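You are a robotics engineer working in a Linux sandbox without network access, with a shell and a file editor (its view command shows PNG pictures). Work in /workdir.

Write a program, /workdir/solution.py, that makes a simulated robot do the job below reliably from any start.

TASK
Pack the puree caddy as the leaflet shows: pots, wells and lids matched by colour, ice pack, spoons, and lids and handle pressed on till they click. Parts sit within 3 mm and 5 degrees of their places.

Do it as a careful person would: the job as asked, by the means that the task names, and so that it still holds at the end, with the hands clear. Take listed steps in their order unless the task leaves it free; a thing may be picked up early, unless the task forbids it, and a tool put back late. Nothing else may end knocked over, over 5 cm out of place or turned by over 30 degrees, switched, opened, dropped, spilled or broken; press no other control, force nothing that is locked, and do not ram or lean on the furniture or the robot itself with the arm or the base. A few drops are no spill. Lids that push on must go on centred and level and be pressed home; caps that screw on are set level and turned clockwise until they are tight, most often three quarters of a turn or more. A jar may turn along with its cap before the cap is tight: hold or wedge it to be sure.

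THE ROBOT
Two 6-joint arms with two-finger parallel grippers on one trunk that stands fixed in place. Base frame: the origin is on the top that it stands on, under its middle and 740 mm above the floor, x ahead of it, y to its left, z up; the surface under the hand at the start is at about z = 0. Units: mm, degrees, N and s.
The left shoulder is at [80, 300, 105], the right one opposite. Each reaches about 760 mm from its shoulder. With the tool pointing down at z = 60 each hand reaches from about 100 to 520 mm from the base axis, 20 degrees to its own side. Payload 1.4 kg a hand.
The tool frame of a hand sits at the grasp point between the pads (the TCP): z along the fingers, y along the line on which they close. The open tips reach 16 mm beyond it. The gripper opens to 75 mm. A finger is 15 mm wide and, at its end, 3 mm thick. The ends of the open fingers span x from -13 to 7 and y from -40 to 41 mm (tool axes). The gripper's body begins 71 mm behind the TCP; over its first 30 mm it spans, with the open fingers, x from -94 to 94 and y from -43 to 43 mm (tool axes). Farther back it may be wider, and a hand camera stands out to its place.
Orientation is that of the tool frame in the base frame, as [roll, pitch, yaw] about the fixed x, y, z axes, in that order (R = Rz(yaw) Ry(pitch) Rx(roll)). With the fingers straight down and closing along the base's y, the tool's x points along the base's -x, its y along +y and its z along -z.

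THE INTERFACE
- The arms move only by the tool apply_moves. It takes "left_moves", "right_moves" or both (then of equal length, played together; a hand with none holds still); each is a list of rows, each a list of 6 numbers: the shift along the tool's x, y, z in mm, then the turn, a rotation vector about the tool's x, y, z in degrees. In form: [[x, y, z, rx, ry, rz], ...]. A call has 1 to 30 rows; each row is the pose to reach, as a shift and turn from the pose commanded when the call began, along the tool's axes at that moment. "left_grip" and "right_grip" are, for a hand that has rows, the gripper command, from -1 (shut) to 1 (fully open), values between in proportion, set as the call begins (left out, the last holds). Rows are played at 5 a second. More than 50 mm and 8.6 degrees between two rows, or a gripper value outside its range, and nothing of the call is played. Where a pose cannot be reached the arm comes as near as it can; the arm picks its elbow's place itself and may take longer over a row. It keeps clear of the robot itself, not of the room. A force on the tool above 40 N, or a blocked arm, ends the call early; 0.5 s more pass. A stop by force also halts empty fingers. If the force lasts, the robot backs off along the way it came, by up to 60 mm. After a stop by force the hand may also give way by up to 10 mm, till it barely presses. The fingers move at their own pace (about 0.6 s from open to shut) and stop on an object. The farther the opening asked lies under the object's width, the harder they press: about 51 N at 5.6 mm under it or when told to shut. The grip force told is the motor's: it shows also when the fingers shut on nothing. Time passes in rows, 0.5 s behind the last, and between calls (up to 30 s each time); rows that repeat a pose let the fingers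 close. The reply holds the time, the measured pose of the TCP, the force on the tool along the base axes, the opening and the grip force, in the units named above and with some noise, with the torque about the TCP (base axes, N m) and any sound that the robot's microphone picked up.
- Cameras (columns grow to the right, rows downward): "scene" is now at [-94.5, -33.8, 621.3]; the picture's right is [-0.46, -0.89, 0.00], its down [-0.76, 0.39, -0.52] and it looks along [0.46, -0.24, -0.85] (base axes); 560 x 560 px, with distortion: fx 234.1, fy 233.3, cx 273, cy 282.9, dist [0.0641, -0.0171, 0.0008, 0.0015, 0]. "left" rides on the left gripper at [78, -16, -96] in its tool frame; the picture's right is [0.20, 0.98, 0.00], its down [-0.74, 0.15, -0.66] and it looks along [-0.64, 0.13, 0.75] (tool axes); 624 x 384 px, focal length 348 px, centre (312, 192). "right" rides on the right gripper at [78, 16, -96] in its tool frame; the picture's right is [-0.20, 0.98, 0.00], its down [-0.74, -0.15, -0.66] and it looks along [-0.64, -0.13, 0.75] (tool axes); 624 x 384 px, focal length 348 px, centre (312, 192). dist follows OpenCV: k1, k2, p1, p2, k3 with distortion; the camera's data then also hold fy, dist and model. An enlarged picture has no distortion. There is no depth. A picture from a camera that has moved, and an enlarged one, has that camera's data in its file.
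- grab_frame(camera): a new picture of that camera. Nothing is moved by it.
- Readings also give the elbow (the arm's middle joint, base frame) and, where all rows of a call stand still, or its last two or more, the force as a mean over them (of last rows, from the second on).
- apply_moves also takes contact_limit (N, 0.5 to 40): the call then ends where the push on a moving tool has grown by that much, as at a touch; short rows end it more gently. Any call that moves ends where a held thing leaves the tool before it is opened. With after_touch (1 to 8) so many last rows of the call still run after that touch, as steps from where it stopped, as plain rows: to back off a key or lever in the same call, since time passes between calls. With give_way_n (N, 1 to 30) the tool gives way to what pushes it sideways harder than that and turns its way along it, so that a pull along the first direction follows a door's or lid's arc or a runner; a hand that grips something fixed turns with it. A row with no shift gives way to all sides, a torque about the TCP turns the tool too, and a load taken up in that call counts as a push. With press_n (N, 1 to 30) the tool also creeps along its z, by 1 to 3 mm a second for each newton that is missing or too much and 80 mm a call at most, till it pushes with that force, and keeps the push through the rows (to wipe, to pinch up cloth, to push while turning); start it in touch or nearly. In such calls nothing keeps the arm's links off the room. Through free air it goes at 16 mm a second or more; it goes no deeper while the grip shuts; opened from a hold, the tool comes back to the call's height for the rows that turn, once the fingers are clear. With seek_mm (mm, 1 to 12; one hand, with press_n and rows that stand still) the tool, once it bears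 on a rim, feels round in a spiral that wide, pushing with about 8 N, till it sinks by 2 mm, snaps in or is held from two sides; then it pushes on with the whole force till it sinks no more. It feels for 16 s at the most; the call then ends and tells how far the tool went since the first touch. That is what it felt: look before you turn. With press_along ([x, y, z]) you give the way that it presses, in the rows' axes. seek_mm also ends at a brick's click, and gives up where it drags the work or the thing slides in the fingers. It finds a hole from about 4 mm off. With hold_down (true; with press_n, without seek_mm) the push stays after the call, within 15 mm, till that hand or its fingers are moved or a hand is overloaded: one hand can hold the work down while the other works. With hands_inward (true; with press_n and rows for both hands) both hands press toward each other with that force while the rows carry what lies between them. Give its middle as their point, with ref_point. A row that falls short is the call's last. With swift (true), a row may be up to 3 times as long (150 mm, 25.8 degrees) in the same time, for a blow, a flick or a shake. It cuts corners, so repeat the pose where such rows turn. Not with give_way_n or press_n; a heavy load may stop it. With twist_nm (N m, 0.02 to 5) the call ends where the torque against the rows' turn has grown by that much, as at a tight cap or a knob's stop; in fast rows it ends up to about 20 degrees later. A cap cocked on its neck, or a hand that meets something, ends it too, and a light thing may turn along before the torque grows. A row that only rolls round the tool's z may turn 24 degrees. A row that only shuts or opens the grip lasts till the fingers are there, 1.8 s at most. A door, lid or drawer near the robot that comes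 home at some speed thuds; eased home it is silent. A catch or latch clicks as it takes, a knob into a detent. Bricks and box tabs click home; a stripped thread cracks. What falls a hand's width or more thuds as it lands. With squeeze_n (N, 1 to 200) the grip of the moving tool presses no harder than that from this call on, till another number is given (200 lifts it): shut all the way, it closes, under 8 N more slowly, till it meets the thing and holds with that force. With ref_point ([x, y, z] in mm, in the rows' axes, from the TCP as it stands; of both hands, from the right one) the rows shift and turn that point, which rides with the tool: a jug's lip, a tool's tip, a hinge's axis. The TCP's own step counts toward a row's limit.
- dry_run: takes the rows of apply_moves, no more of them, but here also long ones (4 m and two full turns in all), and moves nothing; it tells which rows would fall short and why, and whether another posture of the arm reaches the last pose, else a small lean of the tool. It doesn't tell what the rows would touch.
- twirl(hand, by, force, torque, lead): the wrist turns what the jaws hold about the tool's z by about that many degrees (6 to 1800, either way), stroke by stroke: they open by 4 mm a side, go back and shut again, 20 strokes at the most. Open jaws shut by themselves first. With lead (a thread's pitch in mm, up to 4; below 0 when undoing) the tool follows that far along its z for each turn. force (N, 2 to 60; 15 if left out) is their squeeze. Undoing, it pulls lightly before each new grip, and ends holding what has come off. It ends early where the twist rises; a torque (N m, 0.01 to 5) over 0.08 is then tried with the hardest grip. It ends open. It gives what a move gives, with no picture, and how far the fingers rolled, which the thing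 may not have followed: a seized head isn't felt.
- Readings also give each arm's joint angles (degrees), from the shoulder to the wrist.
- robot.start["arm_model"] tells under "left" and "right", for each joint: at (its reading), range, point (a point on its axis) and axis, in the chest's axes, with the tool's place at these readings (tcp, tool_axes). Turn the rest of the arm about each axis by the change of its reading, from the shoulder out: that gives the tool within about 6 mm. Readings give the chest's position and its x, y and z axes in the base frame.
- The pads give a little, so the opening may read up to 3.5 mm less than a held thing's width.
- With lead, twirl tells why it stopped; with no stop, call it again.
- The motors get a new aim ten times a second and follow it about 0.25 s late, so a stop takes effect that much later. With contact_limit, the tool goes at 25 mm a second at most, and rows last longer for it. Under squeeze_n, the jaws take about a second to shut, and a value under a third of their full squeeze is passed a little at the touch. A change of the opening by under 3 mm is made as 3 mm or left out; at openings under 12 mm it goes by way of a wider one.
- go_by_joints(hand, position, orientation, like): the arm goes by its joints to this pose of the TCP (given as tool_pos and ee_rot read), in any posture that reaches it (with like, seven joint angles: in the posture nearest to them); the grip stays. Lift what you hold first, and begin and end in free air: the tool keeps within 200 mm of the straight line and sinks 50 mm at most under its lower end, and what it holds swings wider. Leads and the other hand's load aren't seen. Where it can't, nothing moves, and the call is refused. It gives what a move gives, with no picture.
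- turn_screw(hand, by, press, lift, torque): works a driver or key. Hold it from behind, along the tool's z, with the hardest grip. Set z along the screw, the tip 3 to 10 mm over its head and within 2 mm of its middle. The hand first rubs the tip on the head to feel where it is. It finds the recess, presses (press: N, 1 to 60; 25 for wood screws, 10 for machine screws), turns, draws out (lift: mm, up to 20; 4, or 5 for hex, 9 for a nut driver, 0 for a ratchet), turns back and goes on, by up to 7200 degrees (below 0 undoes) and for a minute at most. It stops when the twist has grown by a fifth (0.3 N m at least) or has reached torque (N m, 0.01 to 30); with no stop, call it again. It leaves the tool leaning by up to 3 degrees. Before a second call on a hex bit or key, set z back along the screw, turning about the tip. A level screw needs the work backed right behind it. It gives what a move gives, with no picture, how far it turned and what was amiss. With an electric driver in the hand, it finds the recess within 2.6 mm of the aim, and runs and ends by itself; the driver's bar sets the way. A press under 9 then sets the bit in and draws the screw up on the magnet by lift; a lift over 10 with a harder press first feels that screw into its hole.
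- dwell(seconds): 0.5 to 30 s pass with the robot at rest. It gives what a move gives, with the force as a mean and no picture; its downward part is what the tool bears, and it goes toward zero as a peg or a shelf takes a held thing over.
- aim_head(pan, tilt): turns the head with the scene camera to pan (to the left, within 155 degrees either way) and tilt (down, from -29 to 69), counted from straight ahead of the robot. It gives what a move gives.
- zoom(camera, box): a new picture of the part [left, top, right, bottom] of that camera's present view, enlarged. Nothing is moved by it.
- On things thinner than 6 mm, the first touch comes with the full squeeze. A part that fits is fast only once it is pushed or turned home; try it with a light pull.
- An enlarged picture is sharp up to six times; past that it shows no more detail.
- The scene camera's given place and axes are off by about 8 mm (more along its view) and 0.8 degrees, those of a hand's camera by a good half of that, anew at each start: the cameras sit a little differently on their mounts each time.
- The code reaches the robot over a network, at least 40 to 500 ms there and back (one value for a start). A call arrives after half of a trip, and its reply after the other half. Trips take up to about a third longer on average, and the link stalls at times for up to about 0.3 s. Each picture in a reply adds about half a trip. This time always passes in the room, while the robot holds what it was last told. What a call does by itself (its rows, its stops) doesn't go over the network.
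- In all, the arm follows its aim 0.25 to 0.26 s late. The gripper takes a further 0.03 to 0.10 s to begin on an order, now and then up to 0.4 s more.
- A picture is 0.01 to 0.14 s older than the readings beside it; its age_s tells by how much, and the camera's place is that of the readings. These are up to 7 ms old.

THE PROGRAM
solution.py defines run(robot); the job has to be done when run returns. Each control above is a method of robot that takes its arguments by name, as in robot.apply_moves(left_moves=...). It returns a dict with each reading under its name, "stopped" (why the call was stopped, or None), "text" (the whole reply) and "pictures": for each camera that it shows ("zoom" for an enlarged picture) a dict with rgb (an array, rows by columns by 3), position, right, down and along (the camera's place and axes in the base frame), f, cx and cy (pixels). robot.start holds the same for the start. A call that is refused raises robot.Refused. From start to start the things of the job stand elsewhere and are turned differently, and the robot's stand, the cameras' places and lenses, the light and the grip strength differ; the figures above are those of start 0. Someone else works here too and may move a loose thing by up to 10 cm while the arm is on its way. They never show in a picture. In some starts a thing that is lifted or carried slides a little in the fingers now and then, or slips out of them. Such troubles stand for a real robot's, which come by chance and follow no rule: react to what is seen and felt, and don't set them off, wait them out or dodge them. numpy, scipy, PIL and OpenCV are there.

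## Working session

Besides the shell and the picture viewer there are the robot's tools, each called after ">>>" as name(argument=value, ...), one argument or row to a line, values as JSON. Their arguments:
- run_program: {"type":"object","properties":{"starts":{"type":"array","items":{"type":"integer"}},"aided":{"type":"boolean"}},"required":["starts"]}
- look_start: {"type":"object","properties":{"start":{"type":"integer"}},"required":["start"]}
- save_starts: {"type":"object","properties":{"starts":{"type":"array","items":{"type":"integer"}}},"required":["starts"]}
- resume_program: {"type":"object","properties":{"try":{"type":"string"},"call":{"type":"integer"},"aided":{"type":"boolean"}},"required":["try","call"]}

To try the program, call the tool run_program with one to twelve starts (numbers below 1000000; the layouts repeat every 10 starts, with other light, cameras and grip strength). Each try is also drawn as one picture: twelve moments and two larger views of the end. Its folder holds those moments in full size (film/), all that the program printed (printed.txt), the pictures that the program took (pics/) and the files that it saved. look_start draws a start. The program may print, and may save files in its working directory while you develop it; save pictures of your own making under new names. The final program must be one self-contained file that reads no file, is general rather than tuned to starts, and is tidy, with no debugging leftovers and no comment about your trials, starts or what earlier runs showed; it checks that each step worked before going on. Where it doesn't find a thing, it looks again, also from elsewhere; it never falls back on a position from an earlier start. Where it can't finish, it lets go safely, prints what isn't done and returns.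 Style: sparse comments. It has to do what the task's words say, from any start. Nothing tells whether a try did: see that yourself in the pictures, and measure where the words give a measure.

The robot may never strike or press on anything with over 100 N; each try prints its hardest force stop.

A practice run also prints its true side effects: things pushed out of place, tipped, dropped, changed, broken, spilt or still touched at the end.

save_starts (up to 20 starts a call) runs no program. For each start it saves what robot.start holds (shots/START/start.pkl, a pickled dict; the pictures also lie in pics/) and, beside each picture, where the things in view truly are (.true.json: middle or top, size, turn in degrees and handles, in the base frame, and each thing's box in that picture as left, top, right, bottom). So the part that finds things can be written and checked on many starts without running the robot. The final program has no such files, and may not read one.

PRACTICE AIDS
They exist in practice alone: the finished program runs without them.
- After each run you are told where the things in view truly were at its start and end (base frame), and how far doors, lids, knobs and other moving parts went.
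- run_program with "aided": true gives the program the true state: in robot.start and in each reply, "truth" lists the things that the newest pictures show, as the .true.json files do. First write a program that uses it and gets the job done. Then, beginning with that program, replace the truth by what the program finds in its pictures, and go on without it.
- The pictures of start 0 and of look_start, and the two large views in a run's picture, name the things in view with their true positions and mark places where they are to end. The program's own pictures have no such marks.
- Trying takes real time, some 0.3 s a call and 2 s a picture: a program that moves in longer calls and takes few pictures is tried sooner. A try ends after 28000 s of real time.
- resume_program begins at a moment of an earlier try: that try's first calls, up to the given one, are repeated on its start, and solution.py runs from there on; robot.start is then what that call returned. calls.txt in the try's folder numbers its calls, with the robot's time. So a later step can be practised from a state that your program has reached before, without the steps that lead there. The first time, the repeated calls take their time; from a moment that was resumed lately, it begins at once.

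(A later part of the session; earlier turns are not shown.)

```bash
cd /workdir; cat src/c_vision.py src/d_caddy.py
```

```text
# ---------------------------------------------------------------- pictures

class View:
    """A picture and the pose of its camera."""

    def __init__(self, picture, fix=np.eye(4), mount=np.eye(4)):
        self.rgb = picture["rgb"].astype(np.float32)
        axes = np.array([picture["right"], picture["down"], picture["along"]]).T
        self.given = pose(picture["position"], Rotation.from_matrix(axes).as_matrix())
        self.T = fix @ self.given @ mount
        self.f, self.centre = picture["f"], np.array([picture["cx"], picture["cy"]])
        self.size = np.array(self.rgb.shape[1::-1])
        self.white, self.screens, self.trust = np.ones(3), [], 1.0

    def scale(self, points):
        """Pixels to the millimetre."""
        return self.f / np.maximum((points - self.T[:3, 3]) @ self.T[:3, 2], 20)

    def project(self, points, T=None):
        T = self.T if T is None else T
        c = (np.asarray(points) - T[:3, 3]) @ T[:3, :3]
        return self.f * c[..., :2] / np.maximum(c[..., 2:], 1.0) + self.centre

    def on_plane(self, pixel, z):
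        ray = self.T[:3, :3] @ np.r_[(pixel - self.centre) / self.f, 1]
        return self.T[:3, 3] + ray * (z - self.T[2, 3]) / min(ray[2], -1e-3)

    def slid(self, T, point, z):
        """T moved to the height z along the line of sight to one of its points."""
        ray = apply(T, point) - self.T[:3, 3]
        return pose(ray * (z - T[2, 3]) / min(ray[2], -1)) @ T

    def sample(self, pixels):
        """Colours at a grid of pixels; NaN outside the picture."""
        uv = (pixels - 0.5).astype(np.float32)
        return cv2.remap(self.rgb, uv[..., 0], uv[..., 1], cv2.INTER_LINEAR, borderValue=(np.nan,) * 3)

    def shows(self, points, screens=()):
        """Which of the points lie in the picture and are not hidden."""
        pixels = self.project(points)
        shown = ((pixels > 4) & (pixels < self.size - 4)).all(1) & ((points - self.T[:3, 3]) @ self.T[:3, 2] > 20)
        eye = self.T[:3, 3]
        screens = [*screens, *self.screens]
        if screens and shown.any():
            rays = (points[shown] - eye) / norm(points[shown] - eye, axis=1, keepdims=True)
            middles = np.array([T[:3] @ solid.middle for solid, T in screens]) - eye
            misses = (middles ** 2).sum(1) - ((middles @ rays.T).max(1).clip(0)) ** 2
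            for (solid, T), miss in zip(screens, misses):
                if miss < (solid.radius + 2) ** 2:
                    shown[shown] = ~solid.hides((points[shown] - T[:3, 3]) @ T[:3, :3], (eye - T[:3, 3]) @ T[:3, :3], 1.0)
        return shown

    def colours(self, points, T=None):
        return self.sample(self.project(points, T))


# Hue, its spread and the saturation range, as seen against the caddy's deck.
TINTS = {"orange": (29, 8, 0.8, 2), "yellow": (45, 7, 0.62, 2), "green": (88, 24, 0.35, 2), "purple": (280, 40, 0.25, 2),
         "carrot": (29, 8, 0.78, 2), "banana": (44, 7, 0.5, 2), "pea": (74, 13, 0.55, 2), "plum": (326, 25, 0.5, 2),
         "blue": (208, 35, 0.2, 2), "red": (8, 13, 0.7, 2), "grey": (0, 1e3, -1, 0.3)}


def likeness(colours, tint):
    """How much white-balanced colours look like a tint, from 0 to 1."""
    hsv = cv2.cvtColor(np.nan_to_num(colours).astype(np.float32), cv2.COLOR_RGB2HSV)
    if tint == "dark":
        return np.clip(1.1 - hsv[..., 2], 0, 1)
    hue, spread, low, high = TINTS[tint]
    within = np.clip(np.minimum(hsv[..., 1] - low, high - hsv[..., 1]) / 0.3 + 0.5, 0, 1)
    return np.exp(-(wrap(hsv[..., 0] - hue) / spread) ** 2) * within * np.clip(hsv[..., 2] / 0.06 - 0.5, 0, 1)


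class Look:
    """How a thing shows: convex pieces, each with a tint, as their "union", their "overlap" or "each" alone."""

    def __init__(self, pieces, mode="union"):
        self.pieces, self.mode = pieces, mode
        self.middle = np.vstack([vertices for vertices, _ in pieces]).mean(0)

    def outline(self, view, T, spacing=2.0):
        """Per piece: points of the part on the outline, the outward normals in the picture, the tint."""
        eye, rims = apply(inv(T), view.T[:3, 3]), []
        for vertices, _ in self.pieces:
            uv = view.project(apply(T, vertices))
            corners = vertices[cv2.convexHull(uv.astype(np.float32), returnPoints=False)[:, 0]] - eye
            rims.append((corners, np.cross(np.roll(corners, -1, 0), corners)))
        for k, (corners, planes) in enumerate(rims):
            following = np.roll(corners, -1, 0)
            length = 2 * norm(planes, axis=1) / norm(corners + following, axis=1) + 1e-9
            ends = np.r_[0, np.cumsum(length)]
            s = np.linspace(0, ends[-1], max(int(ends[-1] / spacing), 8), endpoint=False)
            i = np.searchsorted(ends, s, "right") - 1
            points = corners[i] + (following[i] - corners[i]) * ((s - ends[i]) / length[i])[:, None]
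            keep = np.ones(len(s), bool)
            for _, other in rims[:k] + rims[k + 1:] if self.mode != "each" else ():
                outside = (points @ other.T / (norm(other, axis=1) + 1e-9)).max(1)
                keep &= outside > 0.5 if self.mode == "union" else outside < 0
            if self.pieces[k][1] and keep.any():
                normals = planes[i][keep] @ T[:3, :3].T @ view.T[:3, :2]
                yield points[keep] + eye, normals / norm(normals, axis=1, keepdims=True), self.pieces[k][1]


def edge_points(view, look, T, reach, screens):
    """Visible points of the outline, their normals and the pixels where an edge of the right colour shows."""
    found = [np.zeros((0, 8))]
    for points, normals, tint in look.outline(view, T):
        world = apply(T, points)
        pixels = view.project(world)
        keep = view.shows(world, screens)
        if not keep.any():
            continue
        points, normals, pixels = points[keep], normals[keep], pixels[keep]
        step = max(view.scale(world.mean(0)) * 0.2, 0.5)
        half = int(reach * view.scale(world.mean(0)) / step) + 7
        line = pixels[:, None] + normals[:, None] * (np.arange(-half, half + 1) * step)[:, None]
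        along = (normals[:, ::-1] * [1, -1])[:, None] * step
        c = np.mean([view.sample(line + k * along) for k in (-3, -1.5, 0, 1.5, 3)], axis=0) / view.white
        alike = likeness(gaussian_filter1d(c, 1.2, axis=1), tint)
        slope = np.nan_to_num(norm(gaussian_filter1d(c, 1.3, axis=1, order=1), axis=2))[:, 4:-4]
        drop = np.clip(alike[:, :-8] - alike[:, 8:], 0, 1) + (0.3 * alike[:, :-8] if tint == "grey" else 0)
        score = drop * np.sqrt(slope)
        score[:, 1:-1] *= (slope[:, 1:-1] >= slope[:, :-2]) & (slope[:, 1:-1] > slope[:, 2:])
        rows, j = np.arange(len(c)), score[:, 1:-1].argmax(1) + 1
        a, b, d = (slope[rows, j + k] for k in (-1, 0, 1))
        offset = (j + 4 - half + 0.5 * (a - d) / np.minimum(a - 2 * b + d, -1e-9)) * step
        offset[(score[rows, j] < 0.015) | (drop[rows, j] < 0.12)] = np.nan
        found.append(np.c_[points, normals, pixels + normals * offset[:, None], view.scale(world[keep])])
    found = np.vstack(found)
    return found[:, :3], found[:, 3:5], found[:, 5:7], found[:, 7]


def fit_outline(views, look, T, spread, frame=None, reach=5.0, screens=()):
    """Moves a part onto its outline in the views, by nudges of the given spread in a frame's axes.

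    Returns its pose, the share of the visible outline that was found there, and how long that is.
    """
    frame = pose(T[:3, 3]) if frame is None else frame
    free = np.flatnonzero(spread)
    basis = np.eye(6)[free] * np.array(spread, float)[free, None]
    local, x = inv(frame) @ T, np.zeros(len(free))

    def placed(x):
        return frame @ pose((x @ basis)[:3], rot((x @ basis)[3:])) @ local

    def misses(x):
        P = placed(x)
        return np.concatenate([((v.project(apply(P, points)) - pixels) * normals).sum(1) / scale
                               for v, (points, normals, pixels, scale) in zip(views, edges)])

    for r in (reach, reach * 0.7, max(reach * 0.4, 1.5), 1.5):
        edges = [edge_points(v, look, placed(x), r, screens) for v in views]
        trust = np.concatenate([np.full(len(e[0]), v.trust) for v, e in zip(views, edges)])
        for soft in (r / 2, r / 3, r / 5, r / 5):
            miss = misses(x)
            J = np.nan_to_num(np.array([misses(x + 1e-3 * e) - miss for e in np.eye(len(x))]).T * 1e3)
            w = np.nan_to_num(trust / (1 + (miss / soft) ** 2) ** 2) / max(soft, 0.5) ** 2
            x = x - np.linalg.solve(J.T * w @ J + np.eye(len(x)), J.T * w @ np.nan_to_num(miss) + x)
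    good = abs(misses(x)) < np.where(trust < 1, 1.2, 0.7)
    return placed(x), good.sum() / max(len(good), 1), 2.0 * good.sum()


def match_outline(view, look, guesses, reach, screens=(), count=3):
    """Coarse poses, best first: the guesses slid by up to reach to where the part's colour ends at its outline."""
    alike = likeness(cv2.GaussianBlur(view.rgb, (0, 0), 1.5) / view.white, look.pieces[0][1])
    cell = np.array([[x, y, 0] for x in np.arange(-24, 25, 4.0) for y in np.arange(-24, 25, 4.0)])
    tiles = 52 * np.arange(-np.ceil(reach / 52 - 0.5), np.ceil(reach / 52 - 0.5) + 1)
    found = []
    for guess, x, y in itertools.product(guesses, tiles, tiles):
        T = pose([x, y, 0]) @ guess
        if np.hypot(x, y) > reach + 36 or not view.shows(apply(T, look.middle) + cell[::12]).any():
            continue
        points, normals = (np.vstack(column) for column in list(zip(*look.outline(view, T, 6.0)))[:2])
        points = apply(T, points)
        shown = view.shows(points, screens)
        if shown.any():
            out = 3 * normals[shown] @ view.T[:3, :2].T
            uv = view.project(cell[:, None] + np.r_[points[shown] - out, points[shown] + out]).astype(np.float32)
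            inner, outer = np.split(cv2.remap(alike, uv[..., 0], uv[..., 1], cv2.INTER_LINEAR), 2, axis=1)
            total = (inner - outer).clip(0, 0.6).sum(1)
            found.append((total.max() / (len(shown) + shown.sum()), pose(cell[total.argmax()]) @ T))
    best = []
    for score, T in sorted(found, key=lambda item: -item[0]):
        if score > 0.02 and len(best) < count and all(norm(gap(T, other)) > 8 for other in best):
            best.append(T)
    return best


def filled(views, look, T, screens):
    """How much the inside of a part's outline has the part's colour, from 0 to 1."""
    alike = [[0]]
    for view, (vertices, tint) in itertools.product(views, look.pieces):
        points = apply(T, (vertices + vertices.mean(0)) / 2)
        points = points[view.shows(points, screens)]
        if tint and len(points):
            alike += list(likeness(view.colours(points[None]) / view.white, tint))
    return np.concatenate(alike).mean()


def label_votes(view, T, screens):
    """For each degree that a pot may be turned from T: how well its label's ends show, and its lower edge."""
    angles = np.radians(np.arange(360.0) - 90)
    out = np.c_[np.cos(angles), np.sin(angles), 0 * angles]
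    heights = np.arange(21, 40, 0.5)
    sights = apply(inv(T), view.T[:3, 3])[:2] - 25 * out[:, :2]
    weight = np.clip(((out[:, :2] * sights).sum(1) / norm(sights, axis=1) - 0.25) / 0.35, 0, 1)
    for z in (20, 40):
        weight *= view.shows(apply(T, 25 * out + UP * z), screens)
    c = np.nan_to_num(view.colours(apply(T, 25 * out + UP * heights[:, None, None])) / view.white)[..., 1:]
    c = np.log(cv2.morphologyEx(cv2.blur(c, (3, 2)), cv2.MORPH_CLOSE, np.ones((7, 15))) + 0.04)
    label, below = c[14:33].mean(0), c[:6].mean(0)
    steps = np.array([np.roll(x, -3, 0) - np.roll(x, 3, 0) for x in (label, label - below)])
    sure = np.minimum(np.roll(weight, 3), np.roll(weight, -3))
    begins, stops = (np.clip((sign * steps).min(0).max(1), 0, 0.5) * sure for sign in (1, -1))
    edge = np.clip((c[8:19] - c[2:13]).max((0, 2)) - 0.16, -0.1, 0.1) * weight
    return np.array([gaussian_filter1d(np.roll(begins, 49) + np.roll(stops, -49), 1.5, mode="wrap"),
                     np.convolve(np.r_[edge[-49:], edge, edge[:49]], np.ones(99), "valid")])

# ---------------------------------------------------------------- the caddy

DECK = 30.0
WELLS = np.array([[-42, 50, 0], [42, 50, 0], [-42, -50, 0], [42, -50, 0]], float)
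RING = 29.5
HUES = {"orange": (1, -0.3, -0.7), "green": (-0.3, 1, -0.7), "purple": (0.3, -1, 0.7), "yellow": (0.6, 0.4, -1)}
BARE = np.array([[[x, y, 0] for x in (-104, -92, -80, 0, 80) for y in (-72, -60, -32, -22, 22, 32, 60, 72)]], float)
# Where the hand looks at the caddy from to calibrate: shift from its middle, height, yaw and lean.
TOUR = [(-80, -130, 130, 50, 0), (-60, -80, 80, 45, -8), (-10, -110, 100, 90, 18), (10, -60, 110, 90, 0),
        (45, -30, 85, 95, -10), (0, -30, 100, 60, 15), (-50, -20, 70, 25, 0), (-80, 0, 145, 0, 0),
        (-60, 0, 70, 0, -12), (-70, 0, 90, 0, 22), (-30, 40, 85, -40, 0), (45, 40, 90, -85, -10),
        (0, 50, 100, -90, 22), (40, 140, 125, -65, 0), (10, 90, 135, -70, 20), (-40, 110, 120, -45, 15)]


def match_caddy(view, near, reach, turn):
    """Coarse pose of the caddy's deck within reach and turn of a guess."""
    step = 2.0

    def grid(half):
        x, y = np.meshgrid(np.arange(-half[0], half[0] + 1, step), np.arange(-half[1], half[1] + 1, step))
        return np.dstack([x, y, 0 * x])

    g = grid((128, 94))
    template = (abs(g[..., 0]) < 118) & (abs(g[..., 1]) < 85) & ~((abs(g[..., 0]) < 56) & (abs(g[..., 1]) < 11))
    for well in WELLS:
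        template &= norm(g - well, axis=2) > RING
    template = cv2.GaussianBlur(template.astype(np.float32), (0, 0), 1)
    area = grid((128 + reach, 94 + reach))
    best = (-1, near)
    for angle in np.arange(-turn, turn + 1, 2.0):
        T = nudge(near, np.r_[0, 0, 0, 0, 0, angle])
        c = view.colours(apply(T, area))
        seen = ~np.isnan(c[..., 0])
        if seen.sum() < 2000:
            continue
        pale = np.minimum(c[..., 0], c[..., 2]) - 0.3 * abs(c[..., 0] - c[..., 1])
        pale = np.where(seen, pale, pale[seen].mean()).astype(np.float32)
        _, score, _, (i, j) = cv2.minMaxLoc(cv2.matchTemplate(pale, template, cv2.TM_CCOEFF_NORMED))
        if score > best[0]:
            best = (score, T @ pose([i * step - reach, j * step - reach, 0]))
    return best[1]


def deck_colour(view, caddy):
    c = view.colours(apply(caddy, BARE))[0]
    c = c[~np.isnan(c[:, 0])]
    if len(c) < 6:
        return view.white
    return np.median(c[c[:, 2] >= np.percentile(c[:, 2], 60)], axis=0)


def ring_colours(view, caddy):
    """The colour of each well's ring."""
    scores = []
    for well in WELLS:
        c = view.colours(apply(caddy, well + np.array([circle(r) for r in np.arange(24, 35, 0.5)]))) / view.white
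        chroma = np.nan_to_num(c - c.mean(2, keepdims=True))
        tint = np.median(chroma[norm(chroma, axis=2).argmax(0), np.arange(48)], axis=0)
        scores.append({name: tint @ hue / norm(hue) / (norm(tint) + 1e-6) for name, hue in HUES.items()})
    return max(itertools.permutations(HUES), key=lambda names: sum(s[n] for s, n in zip(scores, names)))


def caddy_look(colours):
    corners = [turned((12, -DECK), (12, 0)) + [x, y, 0] for x in (-106, 106) for y in (-73, 73)]
    rings = [(circle(31) + well, colour) for well, colour in zip(WELLS, colours)]
    holes = [(circle(6, -1.5, 24) + [x, y, 0], "dark") for x, y in ((100, 52), (100, -52), (82, 0), (-82, 0))]
    return Look([(np.vstack(corners), "grey")] + rings + holes, "each")
```

```bash
cd /workdir; cat src/e_parts.py
```

```text
# ---------------------------------------------------------------- the parts

class Part:
    """A loose part. Its frame stands at the middle of its foot, and the fingers close along its y."""

    round = False           # may be held from any side
    clicks = False
    squeeze = 200
    may_tip = 20            # while it is carried
    aside = 0               # how far toward the cameras it hovers off its seat
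    twists = ((0, 0),)      # turns it may have in its seat, each with a cost
    turns = (0,)            # turns at which it is looked for
    floors = (0, 9, 14, 30)

    def __init__(self, name, look, bodies, seat):
        self.name, self.look, self.seat = name, look, pose(seat)
        self.bodies = [Solid(vertices) for vertices in bodies]
        self.pose = None
        self.packed = False

    def solids(self, T=None):
        return [(body, self.pose if T is None else T) for body in self.bodies]

    def grasp(self, T, yaw, lean):
        """The hand's pose that holds the part when it stands at T."""
        hand = hand_pose(apply(T, UP * self.grip), yaw, lean) @ pose([3, 0, -self.bite])
        return raised(hand, max(0, T[2, 3] + 1.5 - apply(hand, [[6, 0, 16], [-12, 0, 16]])[:, 2].min()))


# grip: height of the hold; bite: how far beyond the TCP that lies; depth: how far the part goes into its seat;
# foot, sunk: the height it stands at on its board, and how deep in a holder.

class Pot(Part):
    width, grip, bite, depth, foot, sunk = 50, 41, 5, 24, 14, 0
    round, squeeze, may_tip = True, 25, 0
    twists = [(turn, abs(turn)) for turn in range(-160, 181, 20)]

    def __init__(self, tint, well):
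        puree = Look([(circle(23.8, 43.9), tint), (circle(23, 50), tint)], "overlap")
        super().__init__(f"{tint} pot", puree, [turned((25, 0), (25, 50), count=24)], well - UP * self.depth)
        self.votes = 0

    def read_label(self, views, screens):
        """Turns the pose to where the label has shown so far; returns that turn, or None if it has not shown."""
        self.votes = ends, edge = 0.8 * self.votes + sum(label_votes(view, self.pose, screens) for view in views)
        best = (edge + 10 * ends).argmax()
        if edge[best] < 2.5 or ends[best] < 0.15:
            return None
        self.pose, self.votes = self.pose @ upright([0, 0, 0], best), np.roll(self.votes, -best, 1)
        return wrap(best)


class Lid(Part):
    width, grip, bite, depth, foot, sunk = 56, 7, 10.5, 7, 9, 0
    round, clicks, squeeze, aside = True, True, 40, 12
    twists = [(turn, 0) for turn in range(0, 360, 20)]

    def __init__(self, tint, pot):
        look = Look([(turned((28, 0), (28, 10.4), (27.1, 12)), tint)])
        super().__init__(f"{tint} lid", look, [turned((28, 0), (28, 12), count=24)], apply(pot.seat, UP * 43))
        self.pot = pot


class IcePack(Part):
    width, grip, bite, depth, foot, sunk = 19, 50, 3, 24, 4, 10
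    turns, floors = range(-18, 19, 6), (4,)
    twists = ((0, 0), (180, 100))

    def __init__(self):
        look = Look([(block((-55, 55), (-9.3, 9.3), (0, 61.5), 4.5), "blue")])
        super().__init__("ice pack", look, [block((-55, 55), (-9.5, 9.5), (0, 62))], -UP * self.depth)


class Spoon(Part):
    width, grip, bite, depth, foot, sunk = 7, 103, 3, 24, 11, 22
    floors = (11,)
    twists = ((0, 0), (180, 100))

    def __init__(self, name, y):
        ball = turned(*[(np.cos(a), np.sin(a)) for a in np.radians(np.arange(-75, 76, 30))], count=12)
        bowl = ball * [11, 3.5, 15] + UP * 104
        shaft = [turned((5.5, 0), (5.5, 30), count=24), turned((5.5, 28), (6.5, 38), (6.5, 72), (4, 90), count=24)]
        look = Look([(piece, "red") for piece in shaft] + [(bowl, None)])
        super().__init__(name, look, shaft + [bowl], (100, y, -self.depth))


class Handle(Part):
    width, grip, bite, depth, foot, sunk = 18, 106, -12, 20, 13, 20
    turns, floors = range(-12, 13, 4), (13,)
    clicks = True
    twists = ((0, 0), (180, 30))

    def __init__(self):
        bend = [(60 + 22 * np.cos(a), 84 + 22 * np.sin(a)) for a in np.radians([0, 30, 60, 90])]
        line = [(82, 22)] + bend + [(44, 106)]
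        half = [rod(a, b, 6) for a, b in zip(line, line[1:])] + [rod((82, 20), (82, 23), 9.3), rod((82, 0), (82, 21), 5)]
        pieces = half + [piece * [-1, 1, 1] for piece in half] + [block((-45, 45), (-9, 9), (98, 114), 2.5)]
        super().__init__("handle", Look([(piece, "grey") for piece in pieces]), pieces, -UP * self.depth)


class Rack:
    """The block that holds the spoons and the handle; its pose is that of the handle in it."""

    body, pose = Solid(block((-102, 102), (-62, 20), (-13, 20))), None

    def solids(self):
        return [(self.body, self.pose)]


PUREES = {"orange": "carrot", "green": "pea", "purple": "plum", "yellow": "banana"}
CADDY = Solid(block((-118, 118), (-85, 85), (-DECK, 0)))
TABLE = Solid(block((-200, 900), (-1000, 600), (-60, 0)))
# Kept clear of: the leaflet's stand, the bin beside the work and the arm's own foot.
FURNITURE = [(Solid(vertices), np.eye(4)) for vertices in (
    np.vstack([block((480, 800), (-530, -50), (0, 1)), block((590, 800), (-530, -50), (0, 280))]),
    block((150, 450), (-900, -625), (0, 100)), block((10, 110), (-350, -250), (0, 150)))]


def list_parts(colours):
    """The parts in the leaflet's order, for wells of these colours."""
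    pots = [Pot(PUREES[colour], well) for colour, well in zip(colours, WELLS)]
    lids = [Lid(colour, pot) for colour, pot in zip(colours, pots)]
    return pots + lids + [IcePack(), Spoon("far spoon", 52), Spoon("near spoon", -52), Handle()]


def level(z):
    """Everything below a height."""
    return [(TABLE, pose(UP * z))]
```

```bash
cd /workdir; cat src/f_sight.py src/g_plan.py
```

```text
# ---------------------------------------------------------------- what stands where

class Sight:
    """The cameras, and where they have shown the caddy and the parts to be."""

    def __init__(self, robot, arm):
        self.robot, self.arm, self.kin = robot, arm, arm.kin
        self.scene = robot.start["pictures"]["scene"]
        self.lens = View(robot.start["pictures"]["right"], inv(arm.read))
        self.scene_fix = np.eye(4)
        self.scene_white = self.hand_white = np.ones(3)
        self.caddy = self.look = self.carried = self.held = None
        self.parts, self.rack = [], Rack()

    def hand_view(self, part=None):
        """The hand camera's picture, enlarged round a part if one is given."""
        if part is None:
            picture = self.robot.grab_frame(camera="right")["pictures"]["right"]
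        else:
            points = apply(part.pose, np.vstack([body.vertices for body in part.bodies]))
            uv, size = self.lens.project(points, self.arm.pose @ self.lens.T @ self.kin.mount()), self.lens.size
            low, high = np.clip([uv.min(0) - 30, uv.max(0) + 30], 0, size)
            half = size / 2 * np.clip(((high - low) / size).max(), 0.35, 1)
            middle = np.clip((low + high) / 2, half, size - half)
            box = [int(v) for v in np.r_[middle - half, middle + half]]
            picture = self.robot.zoom(camera="right", box=box)["pictures"]["zoom"]
        view = View(picture, self.kin.error(self.arm.q), self.kin.mount())
        view.white, view.screens = self.hand_white, hand_solids(self.arm.pose, self.arm.width)[:5]
        return view

    def scene_view(self, centre, radius):
        """An enlarged picture of what lies within radius of a point."""
        wide = View(self.scene, self.scene_fix)
        half = np.clip(wide.f * radius / norm(centre - wide.T[:3, 3]), 47, 270)
        middle = np.clip(wide.project(centre), half, wide.size - half)
        box = [int(v) for v in np.r_[middle - half, middle + half]]
        view = View(self.robot.zoom(camera="scene", box=box)["pictures"]["zoom"], self.scene_fix)
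        view.white, view.screens, view.trust = self.scene_white, self.arm.solids(), 0.3
        return view

    def solids(self, *apart):
        """The caddy, the rack and the parts whose places are known, but for these."""
        solids = [(CADDY, self.caddy)]
        for thing in self.parts + [self.rack]:
            if thing.pose is not None and thing not in apart:
                solids += thing.solids()
        return solids

    def find_caddy(self):
        """Finds the caddy with the head camera, and lists the parts for the colours of its wells."""
        ahead = upright([290, -240, DECK], -90)
        caddy = match_caddy(self.scene_view(ahead[:3, 3], 400), ahead, 220, 40)
        scene = self.scene_view(caddy[:3, 3], 170)
        caddy = match_caddy(scene, caddy, 16, 4)
        scene.white = self.scene_white = deck_colour(scene, caddy)
        colours = ring_colours(scene, caddy)
        self.look = caddy_look(colours)
        in_scene, share, _ = fit_outline([scene], self.look, caddy, [10, 10, 15, 2, 2, 3])
        if share > 0.6:
            self.caddy, self.scene_fix, self.parts = caddy, caddy @ inv(in_scene), list_parts(colours)
        return share > 0.6

    def sighting(self):
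        """The joints, the hand camera's given pose, the caddy's pose as it sees it and its white; or None."""
        view = self.hand_view()
        seen = match_caddy(view, self.caddy, 30, 6)
        view.white = deck_colour(view, seen)
        for reach in (6, 3):
            seen, share, length = fit_outline([view], self.look, seen, [10, 10, 10, 4, 4, 4], reach=reach)
        return (self.arm.q, view.given, inv(view.T) @ seen, view.white) if share > 0.6 and length > 300 else None

    def calibrate(self, sightings):
        """Fits the errors of the arm and of both cameras to sightings of the caddy."""
        caddy, self.misses = self.kin.fit([sighting[:3] for sighting in sightings], self.caddy)
        shift = caddy @ inv(self.caddy)
        self.caddy, self.scene_fix = caddy, shift @ self.scene_fix
        self.hand_white = np.median([sighting[3] for sighting in sightings], axis=0)
        for thing in self.parts + [self.rack]:
            if thing.pose is not None:
                thing.pose = shift @ thing.pose

    def track_caddy(self):
        """Measures the caddy anew with the head camera, and returns the view. What is packed goes with it."""
        scene = self.scene_view(apply(self.caddy, UP * 20), 170)
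        screens = self.solids()[1:]
        T, share, length = fit_outline([scene], self.look, self.caddy, [2, 2, 0, 0, 0, 1], screens=screens)
        if share < 0.7:
            wide = self.scene_view(self.caddy[:3, 3], 280)
            guess = match_caddy(wide, self.caddy, 130, 40)
            moved = fit_outline([wide], self.look, guess, [6, 6, 0, 0, 0, 3], screens=screens)
            if moved[1] > share:
                scene, (T, share, length) = wide, moved
        if share < 0.45:
            raise Trouble("the caddy was not found")
        for part in self.parts:
            if part.packed:
                part.pose = T @ inv(self.caddy) @ part.pose
        self.caddy = T
        return scene

    def caddy_views(self):
        """Both cameras' views of the caddy, made to agree on where it is."""
        hand, scene = self.hand_view(), self.track_caddy()
        seen, share, _ = fit_outline([hand], self.look, self.caddy, [0.7] * 3 + [0.35] * 3, hand.T, 4, self.solids()[1:])
        if share > 0.6:
            hand.T = self.caddy @ inv(seen) @ hand.T
        return [hand, scene]

    def candidates(self, part, views, near, reach):
        """Poses within reach of a guess at which a standing part shows, each with how well it does."""
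        guesses = [near]
        if reach:
            turns = [nudge(near, np.r_[0, 0, 0, 0, 0, turn]) for turn in part.turns]
            screens = self.solids(part) + level(near[2, 3] + part.sunk)
            guesses = [view.slid(T, part.look.middle, z) for view in views
                       for T in match_outline(view, part.look, turns, reach, screens, 4) for z in part.floors]
        others = [other.pose[:3, 3] for other in self.parts if other is not part and other.pose is not None]
        found = []
        for guess in guesses:
            screens = self.solids(part) + level(guess[2, 3] + part.sunk)
            if reach and filled(views, part.look, guess, screens) < 0.25:
                continue
            T, share, length = fit_outline(views, part.look, guess, [6, 6, 0.7, 0, 0, 4 * (len(part.turns) > 1)], screens=screens)
            if share > (0.68 if reach else 0.6) and length > 50 and all(norm(T[:3, 3] - p) > 40 for p in others):
                found.append((share ** 2 * np.sqrt(length) * (1.15 if abs(T[2, 3] - part.foot) < 2.5 else 1), T))
        return found

    def find(self, part, views, near, reach=0):
        """Looks for a standing part within reach of a guess, and keeps its pose if it is there."""
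        found = self.candidates(part, views, near, reach)
        if found:
            before, part.pose = part.pose, max(found, key=lambda item: item[0])[1]
            if isinstance(part, Pot):
                part.votes *= before is not None and norm(gap(before, part.pose)) < 7
                part.read_label(views, self.solids(part))
            if isinstance(part, Handle) and (self.rack.pose is None or norm(gap(self.rack.pose, part.pose)) < 10):
                self.rack.pose = part.pose
            if isinstance(part, Spoon) and self.rack.pose is not None:
                part.pose = upright(part.pose[:3, 3], yaw_of(self.rack.pose))
        return bool(found)

    def survey(self, by_hand=True):
        """Looks all over the table for the parts whose places are not known."""
        places = np.array([[320, y, 30] for y in (20, -240, -490)])
        views = [(self.scene_view(place, 220), place) for place in places]
        if by_hand:
            hand = self.hand_view()
            views.append((hand, hand.on_plane(hand.size * [0.5, 0.3], 30)))
        found = []
        for part, (view, place) in itertools.product(self.parts, views):
            if part.pose is None:
                near = upright([place[0], place[1], part.foot], yaw_of(self.caddy))
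                found += [(score, part, view, T) for score, T in self.candidates(part, [view], near, 170)]
        for _, part, view, T in sorted(found, key=lambda item: -item[0]):
            if part.pose is None:
                self.find(part, [view], T)

    def check_round(self, part):
        """Looks again at a part and its loose neighbours; tells whether all stand as they did."""
        views = [self.hand_view(), self.scene_view(part.pose[:3, 3], 200)]
        same = True
        for other in sorted(self.parts, key=lambda other: other is not part):
            before = other.pose
            if other.packed or before is None or norm(before[:3, 3] - part.pose[:3, 3]) > 250:
                continue
            screens = self.solids(other) + level(before[2, 3] + other.sunk)
            shown = sum(len(edge_points(view, other.look, before, 1, screens)[0]) for view in views)
            if shown > 45 or other is part:
                found = self.find(other, views, before) or self.find(other, views, before, 120)
                if not found and other is part:
                    part.pose = None
                    return False
                same &= norm(gap(before, other.pose)) < 6
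        return same

    def measure_held(self, views):
        """Measures how the carried part sits in the fingers."""
        part, hand = self.carried, self.arm.pose
        spread = [3, 1.2, 3, 1, 4, 0 if part.round else 1]
        screens = self.solids(part)

        def fit(x, z, pitch, reach=4):
            return fit_outline(views, part.look, hand @ pose([x, 0, z], rot([0, pitch, 0])) @ self.held, spread, hand, reach, screens)

        T, share, length = max(fit(0, 0, 0, 2), fit(0, 0, 0), key=lambda fit: fit[1])
        if share < 0.8 or norm(gap(T, hand @ self.held)) > 2.5:
            fits = [fit(*guess) for guess in itertools.product((0, -6, 6), (0, 6, 12, -6), (0, -7, 7, -14, 14, -22, 22))]
            T, share, length = max(fits + [(T, share, length)], key=lambda fit: fit[1] * fit[2])
        if share < 0.55 or length < 50:
            raise Trouble(f"the {part.name} does not show in the fingers")
        part.pose = T
        if isinstance(part, Pot):
            part.read_label(views, screens)
        self.held = inv(hand) @ part.pose

# ---------------------------------------------------------------- grasps and routes

class Planner:
    def __init__(self, arm, sight):
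        self.arm, self.kin, self.sight = arm, arm.kin, sight

    def moving(self, T, width):
        solids = hand_solids(T, width)
        return solids if self.sight.carried is None else solids + self.sight.carried.solids(T @ self.sight.held)

    def strain(self, T, width, around, slack=0):
        """How awkward a hand pose is: near other things, or near a joint's limit that it may pass by slack."""
        room = clearance(hand_solids(T, width), around, 12)
        margin = self.kin.margin(T) if room > 2.5 else -90
        return np.inf if margin < 1 - slack else ((12 - room) / 3) ** 2 + (max(0, 9 - margin) / 3) ** 2

    def choose_grasp(self, part):
        """The easiest hold on the part that serves both where it stands and in its seat."""
        around = self.sight.solids(part) + FURNITURE
        seat = self.sight.caddy @ part.seat
        known = {}

        def cost(T, yaw, lean, lift):
            key = T is seat, round(wrap(yaw)), lean
            if key not in known:
                hand = part.grasp(T, yaw, lean)
                towards = np.degrees(np.arctan2(*(T[:3, 3] - self.kin.base)[1::-1]))
                known[key] = (wrap(yaw - towards) / 70) ** 2 + self.strain(hand, part.width + 14, around)
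                if known[key] < np.inf:
                    known[key] += self.strain(raised(hand, lift), part.width, around, min(part.may_tip, 8))
            return known[key]

        best = (np.inf, None, None)
        for lean in range(0, 41, 5):
            for turn in range(0, 360, 10 if part.round else 180):
                for twist, extra in part.twists:
                    total = (lean / 16) ** 2 + extra
                    if total < best[0]:
                        total += cost(part.pose, yaw_of(part.pose) + turn, lean, part.sunk + 20)
                    if total < best[0]:
                        total += cost(seat, yaw_of(seat) + turn + twist, lean, part.depth + 12)
                    if total < best[0]:
                        best = (total, (yaw_of(part.pose) + turn, lean), twist)
        if best[1] is None:
            raise Trouble(f"there is no room to take the {part.name}")
        return best[1:]

    def eased(self, T, point=(0, 0, 0)):
        """T with the fingers tipped outward, about a point of the hand, just enough to be within reach."""
        axis = np.cross(T[:3, 3] - self.kin.base, UP)
        limit = 40 if self.sight.carried is None else self.sight.carried.may_tip
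        tipped, angle = T, 0
        while angle < limit and (margin := self.kin.margin(tipped)) < 2:
            angle = min(angle + min(2.5 - margin, 8), limit)
            tipped = nudge(T @ pose(point), np.r_[0, 0, 0, angle * axis / norm(axis)]) @ inv(pose(point))
        return tipped

    def travel(self, target, speed=150):
        """Goes to a hand pose by the shortest of some routes that keeps clear of everything."""
        arm = self.arm
        around = self.sight.solids(self.sight.carried) + FURNITURE + level(14 if self.sight.carried else 0)
        start = arm.pose

        def room(T):
            return clearance(self.moving(T, arm.width), around, 18)

        def via(T, height, radius):
            out = (T[:3, 3] - self.kin.base) * [1, 1, 0]
            return pose(UP * max(0, height - T[2, 3]) - out * max(0, 1 - radius / norm(out))) @ T

        def shortfall(T):
            free, (begin, end) = room(T), (norm(T[:3, 3] - E[:3, 3]) for E in (start, target))
            if free < 0.5 and (rooms[0] > 0.5 or begin > 40):
                return np.inf
            return min(18, rooms[0] - 1 + 0.3 * begin, rooms[1] - 1 + 0.3 * end) - free - 3 * min(0, self.kin.margin(T) + 1)

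        routes = [[start, via(start, height, radius), via(target, height, radius), target]
                  for height in (0, 90, 110, 130, 150, 170, 190, 215, 240) for radius in (600, 400, 360, 320, 270)]
        routes = {round(sum(norm(gap(a, b)[:3]) for a, b in zip(r, r[1:])), 3): r for r in routes}
        rooms, least, best = (room(start), room(target)), 12, None
        for _, route in sorted(routes.items()):
            knots, short, way = [hand_angles(T) for T in route], 0, []
            for x in np.vstack([np.linspace(a, b, 2 + int(norm(b - a) / 15))[1:] for a, b in zip(knots, knots[1:])]):
                way.append(self.eased(from_hand_angles(x)))
                short = max(short, shortfall(way[-1]))
                if short >= least:
                    break
            else:
                least, best = short - 1, way
                if short < 1:
                    break
        if best is None:
            raise Trouble("there is no free way for the hand")
        return arm.move(*best, speed=speed)
```

```bash
cd /workdir; cat src/h_job.py; cat dev/main.py dev/hooks.py dev/build.sh dev/lib.py dev/sum.py
```

```text
# ---------------------------------------------------------------- the job

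BACK = pose([10, 0, -55])
# Where the hand stands while parts are looked for: position and yaw.
LOOKOUTS = [((240, -500, 150), -20), ((300, -50, 140), 20), ((320, 50, 150), 40), ((290, -410, 160), 20), ((320, -240, 170), 0)]
# Offsets with which a part is offered to its seat, one after the other.
OFFERS = [(0, 0), (0, 0), (1.2, -0.9), (-1.2, 0.9), (0.9, 1.2), (-0.9, -1.2), (2.4, -1.8), (-2.4, 1.8)]


class Job:
    def __init__(self, robot):
        self.robot = robot
        self.arm = Arm(robot)
        self.sight = Sight(robot, self.arm)
        self.plan = Planner(self.arm, self.sight)
        self.free = 0

    def check(self, stop=None):
        """Raises if the carried part is gone or the last move was stopped."""
        arm, part = self.arm, self.sight.carried
        if stop:
            arm.play([arm.command] * 4)
        if part is not None and arm.width < part.width - 4.5:
            self.sight.carried = part.pose = None
            raise Trouble(f"the {part.name} slipped out of the fingers")
        if part is not None:
            part.pose = arm.pose @ self.sight.held
        if stop:
            raise Trouble(stop)

    def visit(self, T):
        """Takes the empty hand to a pose if there is room and a way; tells whether it did."""
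        if self.arm.kin.margin(T) < 0 or clearance(hand_solids(T, self.arm.width), self.sight.solids() + FURNITURE) < 12:
            return False
        try:
            self.check(self.plan.travel(T))
        except Trouble:
            return False
        return True

    def tour(self):
        """Calibrates by looking at the caddy from many sides; tells whether it stood still and showed well."""
        sight, sightings = self.sight, []
        for k, (x, y, z, yaw, lean) in enumerate(TOUR, 1):
            sighting = self.visit(hand_pose(sight.caddy[:3, 3] * [1, 1, 0] + [x, y, z], yaw, lean)) and sight.sighting()
            if sighting:
                sightings.append(sighting)
            if not sighting or k in (1, 3, 6, 10, len(TOUR)):
                before = sight.caddy
                sight.track_caddy()
                if norm(gap(before, sight.caddy)) > 1.5:
                    return False
                if sightings:
                    sight.calibrate(sightings)
        return len(sightings) >= 8

    def prepare(self):
        if not any(self.sight.find_caddy() for _ in range(3)):
            raise Trouble("the caddy was not found")
        self.sight.survey(by_hand=False)
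        if not any(self.tour() for _ in range(4)):
            raise Trouble("the caddy did not show well enough to calibrate on")
        self.search(self.sight.parts)

    def search(self, parts):
        """Looks from place to place till these parts have shown."""
        here = self.arm.pose[:3, 3]
        for lookout in [None] + sorted(LOOKOUTS, key=lambda lookout: norm(lookout[0] - here)):
            if any(part.pose is None for part in parts) and (not lookout or self.visit(self.plan.eased(hand_pose(*lookout)))):
                self.sight.survey()

    def lifted(self, hand, height):
        """A hand pose with the carried part raised, and tipped about its foot where the arm's reach demands."""
        return self.plan.eased(raised(hand, height), self.sight.held[:3, 3])

    def lift(self, hand, height):
        """Draws the carried part straight up from where that hand pose holds it."""
        arm = self.arm
        for _ in range(15):
            risen = arm.pose[2, 3] - hand[2, 3]
            if risen > height:
                return
            self.check(arm.steer(self.lifted(hand, risen + 6), self.sight.held[:3, 3], 6))
        raise Trouble(f"the {self.sight.carried.name} is stuck")

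    def pick(self, part):
        """Takes a part and lifts it; returns the turn it is to have in its seat."""
        arm, sight, plan = self.arm, self.sight, self.plan
        arm.grip(min(75, part.width + 30), squeeze_n=200)
        for _ in range(6):
            self.search([part])
            if part.pose is None:
                raise Trouble(f"the {part.name} was not found")
            side, twist = plan.choose_grasp(part)
            self.check(plan.travel(plan.eased(part.grasp(part.pose, *side) @ BACK)))
            if sight.check_round(part):
                break
        else:
            raise Trouble(f"the {part.name} was not where it had shown")

        def grasp():
            return part.grasp(part.pose, side[0] if part.round else side[0] + wrap(yaw_of(part.pose) - side[0], 180), side[1])

        before = grasp() @ pose([0, 0, -24])
        self.check(arm.move(before, width=part.width + 14))
        arm.settle(before, tolerance=1.5)
        trail = arm.command @ inv(arm.pose)
        self.check(arm.play([trail @ grasp() @ pose([0, 0, -z]) for z in (19, 14, 9, 4, 2, 2)], contact_limit=18))
        arm.settle(grasp(), tolerance=1)
        planned = part.pose
        if not sight.find(part, [sight.hand_view(part)], planned) or norm(gap(planned, part.pose)[:3]) > 5:
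            raise Trouble(f"the {part.name} is not between the fingers")
        arm.settle(grasp(), tolerance=0.8)
        arm.grip(0, squeeze_n=part.squeeze)
        if abs(arm.width - part.width + 1) > 3.5:
            raise Trouble(f"the fingers did not close on the {part.name}")
        taken = arm.pose
        sight.carried, sight.held = part, inv(taken) @ part.pose
        if part.sunk:
            self.lift(taken, part.sunk - 2)
        self.check(arm.play([raised(arm.command, z) for z in (4, 10, 16, 16)]))
        sight.measure_held([sight.hand_view(part), sight.scene_view(apply(part.pose, part.look.middle), 120)])
        return twist

    def seat(self, part, twist):
        T = self.sight.caddy @ part.seat @ upright([0, 0, 0], twist)
        if isinstance(part, Lid):
            T[:2, 3] = apply(part.pot.pose, UP * 50)[:2]
        return T

    def line_up(self, part, twist):
        """Brings the carried part to above its seat; returns the hand's pose with it seated."""
        arm, sight = self.arm, self.sight
        aside = pose([-part.aside, 0, 0])
        for _ in range(5):
            planned = self.seat(part, twist) @ inv(sight.held)
            above = self.lifted(aside @ planned, part.depth + 12)
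            self.check(self.plan.travel(above))
            arm.settle(above, sight.held[:3, 3], 1.5)
            self.check()
            sight.measure_held(sight.caddy_views())
            seated = self.seat(part, twist) @ inv(sight.held)
            if norm(gap(planned, seated)) < 5:
                if part.aside:
                    self.check(arm.move(self.lifted(seated, part.depth + 8)))
                return seated
        raise Trouble(f"the {part.name} would not line up")

    def lower(self, seated, start):
        """Lowers the carried part from a height till it bears; tells whether that is with the hand at seated."""
        arm, foot = self.arm, self.sight.held[:3, 3]
        arm.settle(self.lifted(seated, start), foot)
        self.check()
        self.check(arm.steer(self.lifted(seated, start), foot, -2.5))
        self.free = arm.force[2]
        for _ in range(25):
            height, push = (apply(arm.pose, foot) - apply(seated, foot))[2], arm.force[2] - self.free
            if push > (4 if height < 3 else 13) or height < -5:
                break
            if push < 4:
                self.check(arm.steer(self.lifted(seated, height - 3), foot, -np.clip(height - 1, 2, 4)))
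            else:
                self.check(arm.play([raised(arm.command, -1.5)] * 2))
        return abs(height) < 3.5

    def press(self, snaps):
        """Pushes down ever harder till a snap is heard."""
        arm = self.arm
        for _ in range(22):
            if arm.snaps > snaps or arm.force[2] > 37 or arm.play([raised(arm.command, -1.2)] * 2):
                break
        return arm.snaps > snaps

    def ease_off(self):
        self.arm.play([raised(self.arm.command, max(0, self.arm.force[2] - self.free - 2) / 2.8)] * 2)

    def put(self, part, twist):
        arm = self.arm
        for x, y in OFFERS:
            seated = pose([x, y, 0]) @ self.line_up(part, twist)
            snaps = arm.snaps
            home = self.lower(seated, part.depth + 4) and (not part.clicks or self.press(snaps))
            self.ease_off()
            if home:
                break
            self.lift(seated, part.depth + 6)
        else:
            raise Trouble(f"the {part.name} would not go home")
        self.let_go(part)
        self.inspect(part, self.seat(part, twist))

    def let_go(self, part):
        arm = self.arm
        part.pose, self.sight.carried = arm.pose @ self.sight.held, None
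        arm.grip(part.width + 12, squeeze_n=200)
        self.back_off()

    def back_off(self):
        start = self.arm.pose
        self.arm.move(start @ pose([0, 0, -28]), self.plan.eased(start @ BACK), speed=80)

    def inspect(self, part, seat):
        sight = self.sight
        part.pose = seat
        views = sight.caddy_views()
        T, share, length = fit_outline(views, part.look, seat, [3, 3, 3, 2, 2, 0 if part.round else 2], screens=sight.solids(part))
        self.last = (gap(seat, T), share, length)
        middle = pose(UP * part.look.middle[2])
        miss = gap(seat @ middle, T @ middle)
        if share < 0.55 or norm(miss[:3]) > 3.5 or norm(miss[3:]) > 4.5:
            raise Trouble(f"the {part.name} does not sit in its place")
        if isinstance(part, Pot):
            part.pose = pose(miss[:3] * [1, 1, 0]) @ seat
            turn = part.read_label(views, sight.solids(part))
            self.last += (turn,)
        part.packed = True

    def pack(self, part):
        twist = 0
        for _ in range(4):
            try:
                if self.sight.carried is None:
                    twist = self.pick(part)
                self.put(part, twist)
                return
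            except Trouble as trouble:
                print(trouble)
                if self.sight.carried is None:
                    self.arm.grip(min(75, part.width + 14), squeeze_n=200)
                    self.back_off()
        raise Trouble(f"the {part.name} could not be packed")

    def work(self):
        self.prepare()
        far, near = (part for part in self.sight.parts if isinstance(part, Spoon))
        for part in self.sight.parts:
            if part is far and far.pose is not None and near.pose is not None:
                near.pose, far.pose = sorted((far.pose, near.pose), key=lambda T: norm(T[:3, 3] - self.arm.kin.base))
            self.pack(part)
        any(self.visit(self.plan.eased(hand_pose(*lookout))) for lookout in LOOKOUTS)
def run(robot):
    try: Job(robot).work()
    except Exception: note('!!',_tb.format_exc())
    dump()

import pickle as _pk, traceback as _tb, sys as _sys, builtins as _bi
_OUT=[]; _VIEWS=[]; _J=[None]
def _f(x): return np.array2string(x,precision=1,suppress_small=True,max_line_width=200,separator=',').replace(' ','') if isinstance(x,np.ndarray) else ('%.2f'%x if isinstance(x,float) else str(x))
def note(*a): _OUT.append(('%4d '%_J[0].arm.reply['time_s'] if _J[0] else '')+' '.join(map(_f,a)))
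def print(*a): note('!!',*a); _bi.print(*a)
def dump():
    open('notes.txt','w').write('\n'.join(_OUT)+'\n'); _pk.dump(_VIEWS,open('views.pkl','wb'))
def _wrap(cls,name,after):
    f=getattr(cls,name)
    def g(self,*a,**k):
        r=f(self,*a,**k); after(self,r,*a,**k); return r
    setattr(cls,name,g)
def _keep(s,v,*a,**k):
    j=_J[0]; fr=_sys._getframe(2); tag=fr.f_code.co_name
    _VIEWS.append(dict(png=cv2.imencode('.jpg',v.rgb.astype(np.uint8),[1,97,7,0x111111])[1],T=v.T,given=v.given,f=v.f,centre=v.centre,tag=tag,white=v.white,hand=s.arm.pose,width=s.arm.width,q=s.arm.q,
        caddy=s.caddy,rack=s.rack.pose,kin=s.kin.values,poses={p.name:p.pose for p in s.parts},carried=s.carried and s.carried.name,held=s.held,t=s.arm.reply['time_s'],part=getattr(j,'_part','')))
_wrap(Sight,'hand_view',_keep); _wrap(Sight,'scene_view',_keep)
def _played(s,r,*a,**k):
    if r: note('!! STOP',r[:110],s.pose[:3,3],s.force,s.width)
    h=[l for l in s.reply['text'].split('\n') if l.startswith('heard')]
    if h: note('  ',h[0],'F',s.force)
_wrap(Arm,'play',_played)
_wrap(Job,'tour',lambda j,r:note('cal' if r else '!! cal',j.sight.caddy[:3,3],yaw_of(j.sight.caddy),*((len(j.sight.misses),j.sight.misses.std(0)*10) if r else ())))
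_wrap(Job,'visit',lambda j,r,T:r or note('!! no visit',hand_angles(T)))
_wrap(Sight,'survey',lambda s,r,**k:note('survey',*[p.name[:3]+p.name[-1]+_f(None if p.pose is None else np.r_[p.pose[:3,3],yaw_of(p.pose)].round().astype(int)) for p in s.parts]))
_wrap(Planner,'choose_grasp',lambda s,r,p:note('== %s'%p.name,p.pose[:3,3],yaw_of(p.pose),'yaw %d lean %d twist %d'%(wrap(r[0][0]),r[0][1],r[1])))
def _delta(name,get,label):
    f=getattr(Sight,name)
    def g(s,*a,**k):
        b=get(s); r=f(s,*a,**k); d=label(b,get(s))
        if name=='caddy_views': d=np.r_[d,gap(s.kin.error(s.arm.q)@r[0].given@s.kin.mount(),r[0].T)]
        note(('!!' if norm(d)>3 else '  ')+name,d); return r
    setattr(Sight,name,g)
_delta('measure_held',lambda s:s.held,lambda a,b:gap(np.eye(4),b@inv(a))); _delta('caddy_views',lambda s:s.caddy,lambda a,b:gap(a,b)[[0,1,5]])
_cr=Sight.check_round
def _check_round(s,part):
    b={p:p.pose for p in s.parts}; r=_cr(s,part)
    for p in s.parts:
        if b[p] is not None and (p.pose is None or norm(gap(b[p],p.pose))>5): note('!! moved',p.name,None if p.pose is None else gap(b[p],p.pose)[[0,1,2,5]])
    return r
Sight.check_round=_check_round
_wrap(Job,'lower',lambda s,r,seated,h:note('  lower' if r else '!! lower',r,gap(seated@s.sight.held,s.arm.pose@s.sight.held),s.arm.force))
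_wrap(Job,'press',lambda s,r,*a: r or note('!! press failed',s.arm.force))
_in=Job.inspect
def _inspect(s,*a):
    try: _in(s,*a)
    finally: note('  inspect',*s.last)
Job.inspect=_inspect
_pack=Job.pack
def _pk2(s,p): s._part=p.name; return _pack(s,p)
Job.pack=_pk2
_init=Job.__init__
def _init2(s,r): _init(s,r); _J[0]=s
Job.__init__=_init2
#!/bin/bash
cd /workdir; cat src/[a-y]_*.py dev/hooks.py "$@" > solution.py; python3 -m py_compile solution.py
import sys,glob,pickle,json
sys.path.insert(0,'/workdir/dev')
from mont import mont
exec(''.join(open(f).read() for f in sorted(glob.glob('/workdir/src/[a-y]_*.py'))))
np.set_printoptions(precision=2,suppress=True,linewidth=170)
def load(run):
    out=[]
    for d in pickle.load(open(f'/workdir/runs/{run}/views.pkl','rb')):
        v=View.__new__(View); v.__dict__.update(d); v.rgb=cv2.imdecode(d['png'],1).astype(np.float32); v.size=np.array(v.rgb.shape[1::-1]); v.trust=0.3 if v.size[0]==560 else 1.0; v.screens=hand_solids(v.hand,v.width)[:5] if hasattr(v,'hand') and v.size[0]!=560 else []; out.append(v)
    return out
def u8(v,gain=1): return np.clip(v.rgb*gain,0,255).astype(np.uint8)
def draw(im,uv,col=(0,255,255),s=1):
    for p in np.asarray(uv).reshape(-1,2):
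        if np.isfinite(p).all() and abs(p).max()<5000: cv2.circle(im,tuple(((p*s-.5)*16).astype(int).tolist()),14,col,-1,cv2.LINE_AA,4)
    return im

def true_pose(v,n):
    t=v.tr[n]; return v.W@upright(t['centre'][:2]+[t['foot_top_z'][0]],t['yaw'])
def overlay(v,look,T,screens=(),reach=1.5,gain=1.5,im=None):
    im=u8(v,gain) if im is None else im
    p,n,px,sc=edge_points(v,look,T,reach,list(screens))
    draw(im,v.project(apply(T,p)),(0,255,255)); draw(im,px,(255,0,255)); return im
def start_of(s): return pickle.load(open(f'/workdir/shots/{s}/start.pkl','rb'))
class FakeRobot:
    def __init__(s,start=0): s.start=start_of(start%10)
def make_parts(cols=('orange','green','purple','yellow')):
    pots=[Pot(PUREES[c],w) for c,w in zip(cols,WELLS)]
    return pots+[Lid(c,p) for c,p in zip(cols,pots)]+[IcePack(),Spoon('far spoon',52),Spoon('near spoon',-52),Handle()]
def job_at(v,start=0):
    """A Job whose state is that when view v was taken."""
    j=Job(FakeRobot(start)); s=j.sight; s.parts=make_parts(); s.caddy=v.caddy; s.rack.pose=v.rack; j.arm.kin.values=getattr(v,'kin',j.arm.kin.values); s.colours=('orange','green','purple','yellow'); s.look=caddy_look(s.colours)
    for p in s.parts:
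        p.pose=v.poses.get(p.name)
        if p.name==v.carried: s.carried=p; s.held=v.held
    j.arm.q=v.q; j.arm.read=inv(j.arm.kin.error(v.q))@v.hand; j.arm.width=v.width
    if v.size[0]==560: v.screens=j.arm.solids()
    j.P={p.name:p for p in s.parts}
    return j
def index(vs): print(' '.join(f"{i}:{v.tag[:6]}{'S' if v.size[0]==560 else ''}@{int(v.t)}" for i,v in enumerate(vs)))
def ideal_job(s,dx=0,dy=0,dyaw=0):
    """A Job with everything at its true place in layout s."""
    j=Job(FakeRobot(s)); S=j.sight; th=[]
    for f in glob.glob(f'/workdir/shots/{s}/pics/*.true.json'): th+=json.load(open(f))['things']
    def get(n): 
        out=[]
        for t in th:
            if t['name']==n and t['centre'] not in [o['centre'] for o in out]: out.append(t)
        return [upright(t['centre'][:2]+[t['foot_top_z'][0]],t['yaw']) for t in sorted(out,key=lambda t:t['centre'][1])]
    S.caddy=nudge(raised(get('puree caddy')[0],30),np.r_[dx,dy,0,0,0,dyaw]); S.parts=make_parts(); j.P={p.name:p for p in S.parts}
    for p in S.parts:
        n=p.name.replace(' pot',' puree pot').replace(' lid',' pot lid').replace('handle','caddy handle')
        p.pose=get('feeding spoon')[p.name=='near spoon'] if 'spoon' in n else get(n)[0]
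    S.rack.pose=j.P['handle'].pose
    return j
import sys,glob,re
for d in sorted(glob.glob(f'/workdir/runs/{sys.argv[1]}*')):
    try: L=open(d+'/notes.txt').read().split('\n')
    except Exception: print(d,'no notes'); continue
    print('#',d.split('/')[-1],[l[5:90] for l in L if l[5:8]=='cal']); part=''; ins=[]
    for k,l in enumerate(L):
        if ' == ' in l: part=l.split(' == ')[1].split(' [')[0]
        if '!!' in l and 'Traceback' not in l:
            if 'moved' in l and not 'None' in l:
                v=[float(x) for x in re.findall(r'\[(.*?)\]',l)[0].split(',')]
                if max(map(abs,v))<8: continue
            print(l[:5]+part[:8]+l[7:].replace('stopped in row','row').replace('; the commanded pose is now the measured one','').replace(' (right hand)','')[:170])
        if 'Traceback' in l: print('TRACE',L[-2][:150],[x.strip()[19:] for x in L[k:] if 'File' in x][-2:])
        if 'inspect' in l and '[' in l:
            v=[float(x) for x in re.findall(r'\[(.*?)\]',l)[0].split(',')]; r=l.split('] ')[1].split()
            if max(map(abs,v))>1.8 or float(r[0])<.8 or (len(r)>2 and r[2]!='None' and abs(float(r[2]))>2): print(l[:5]+part[:8],l[5:])
```

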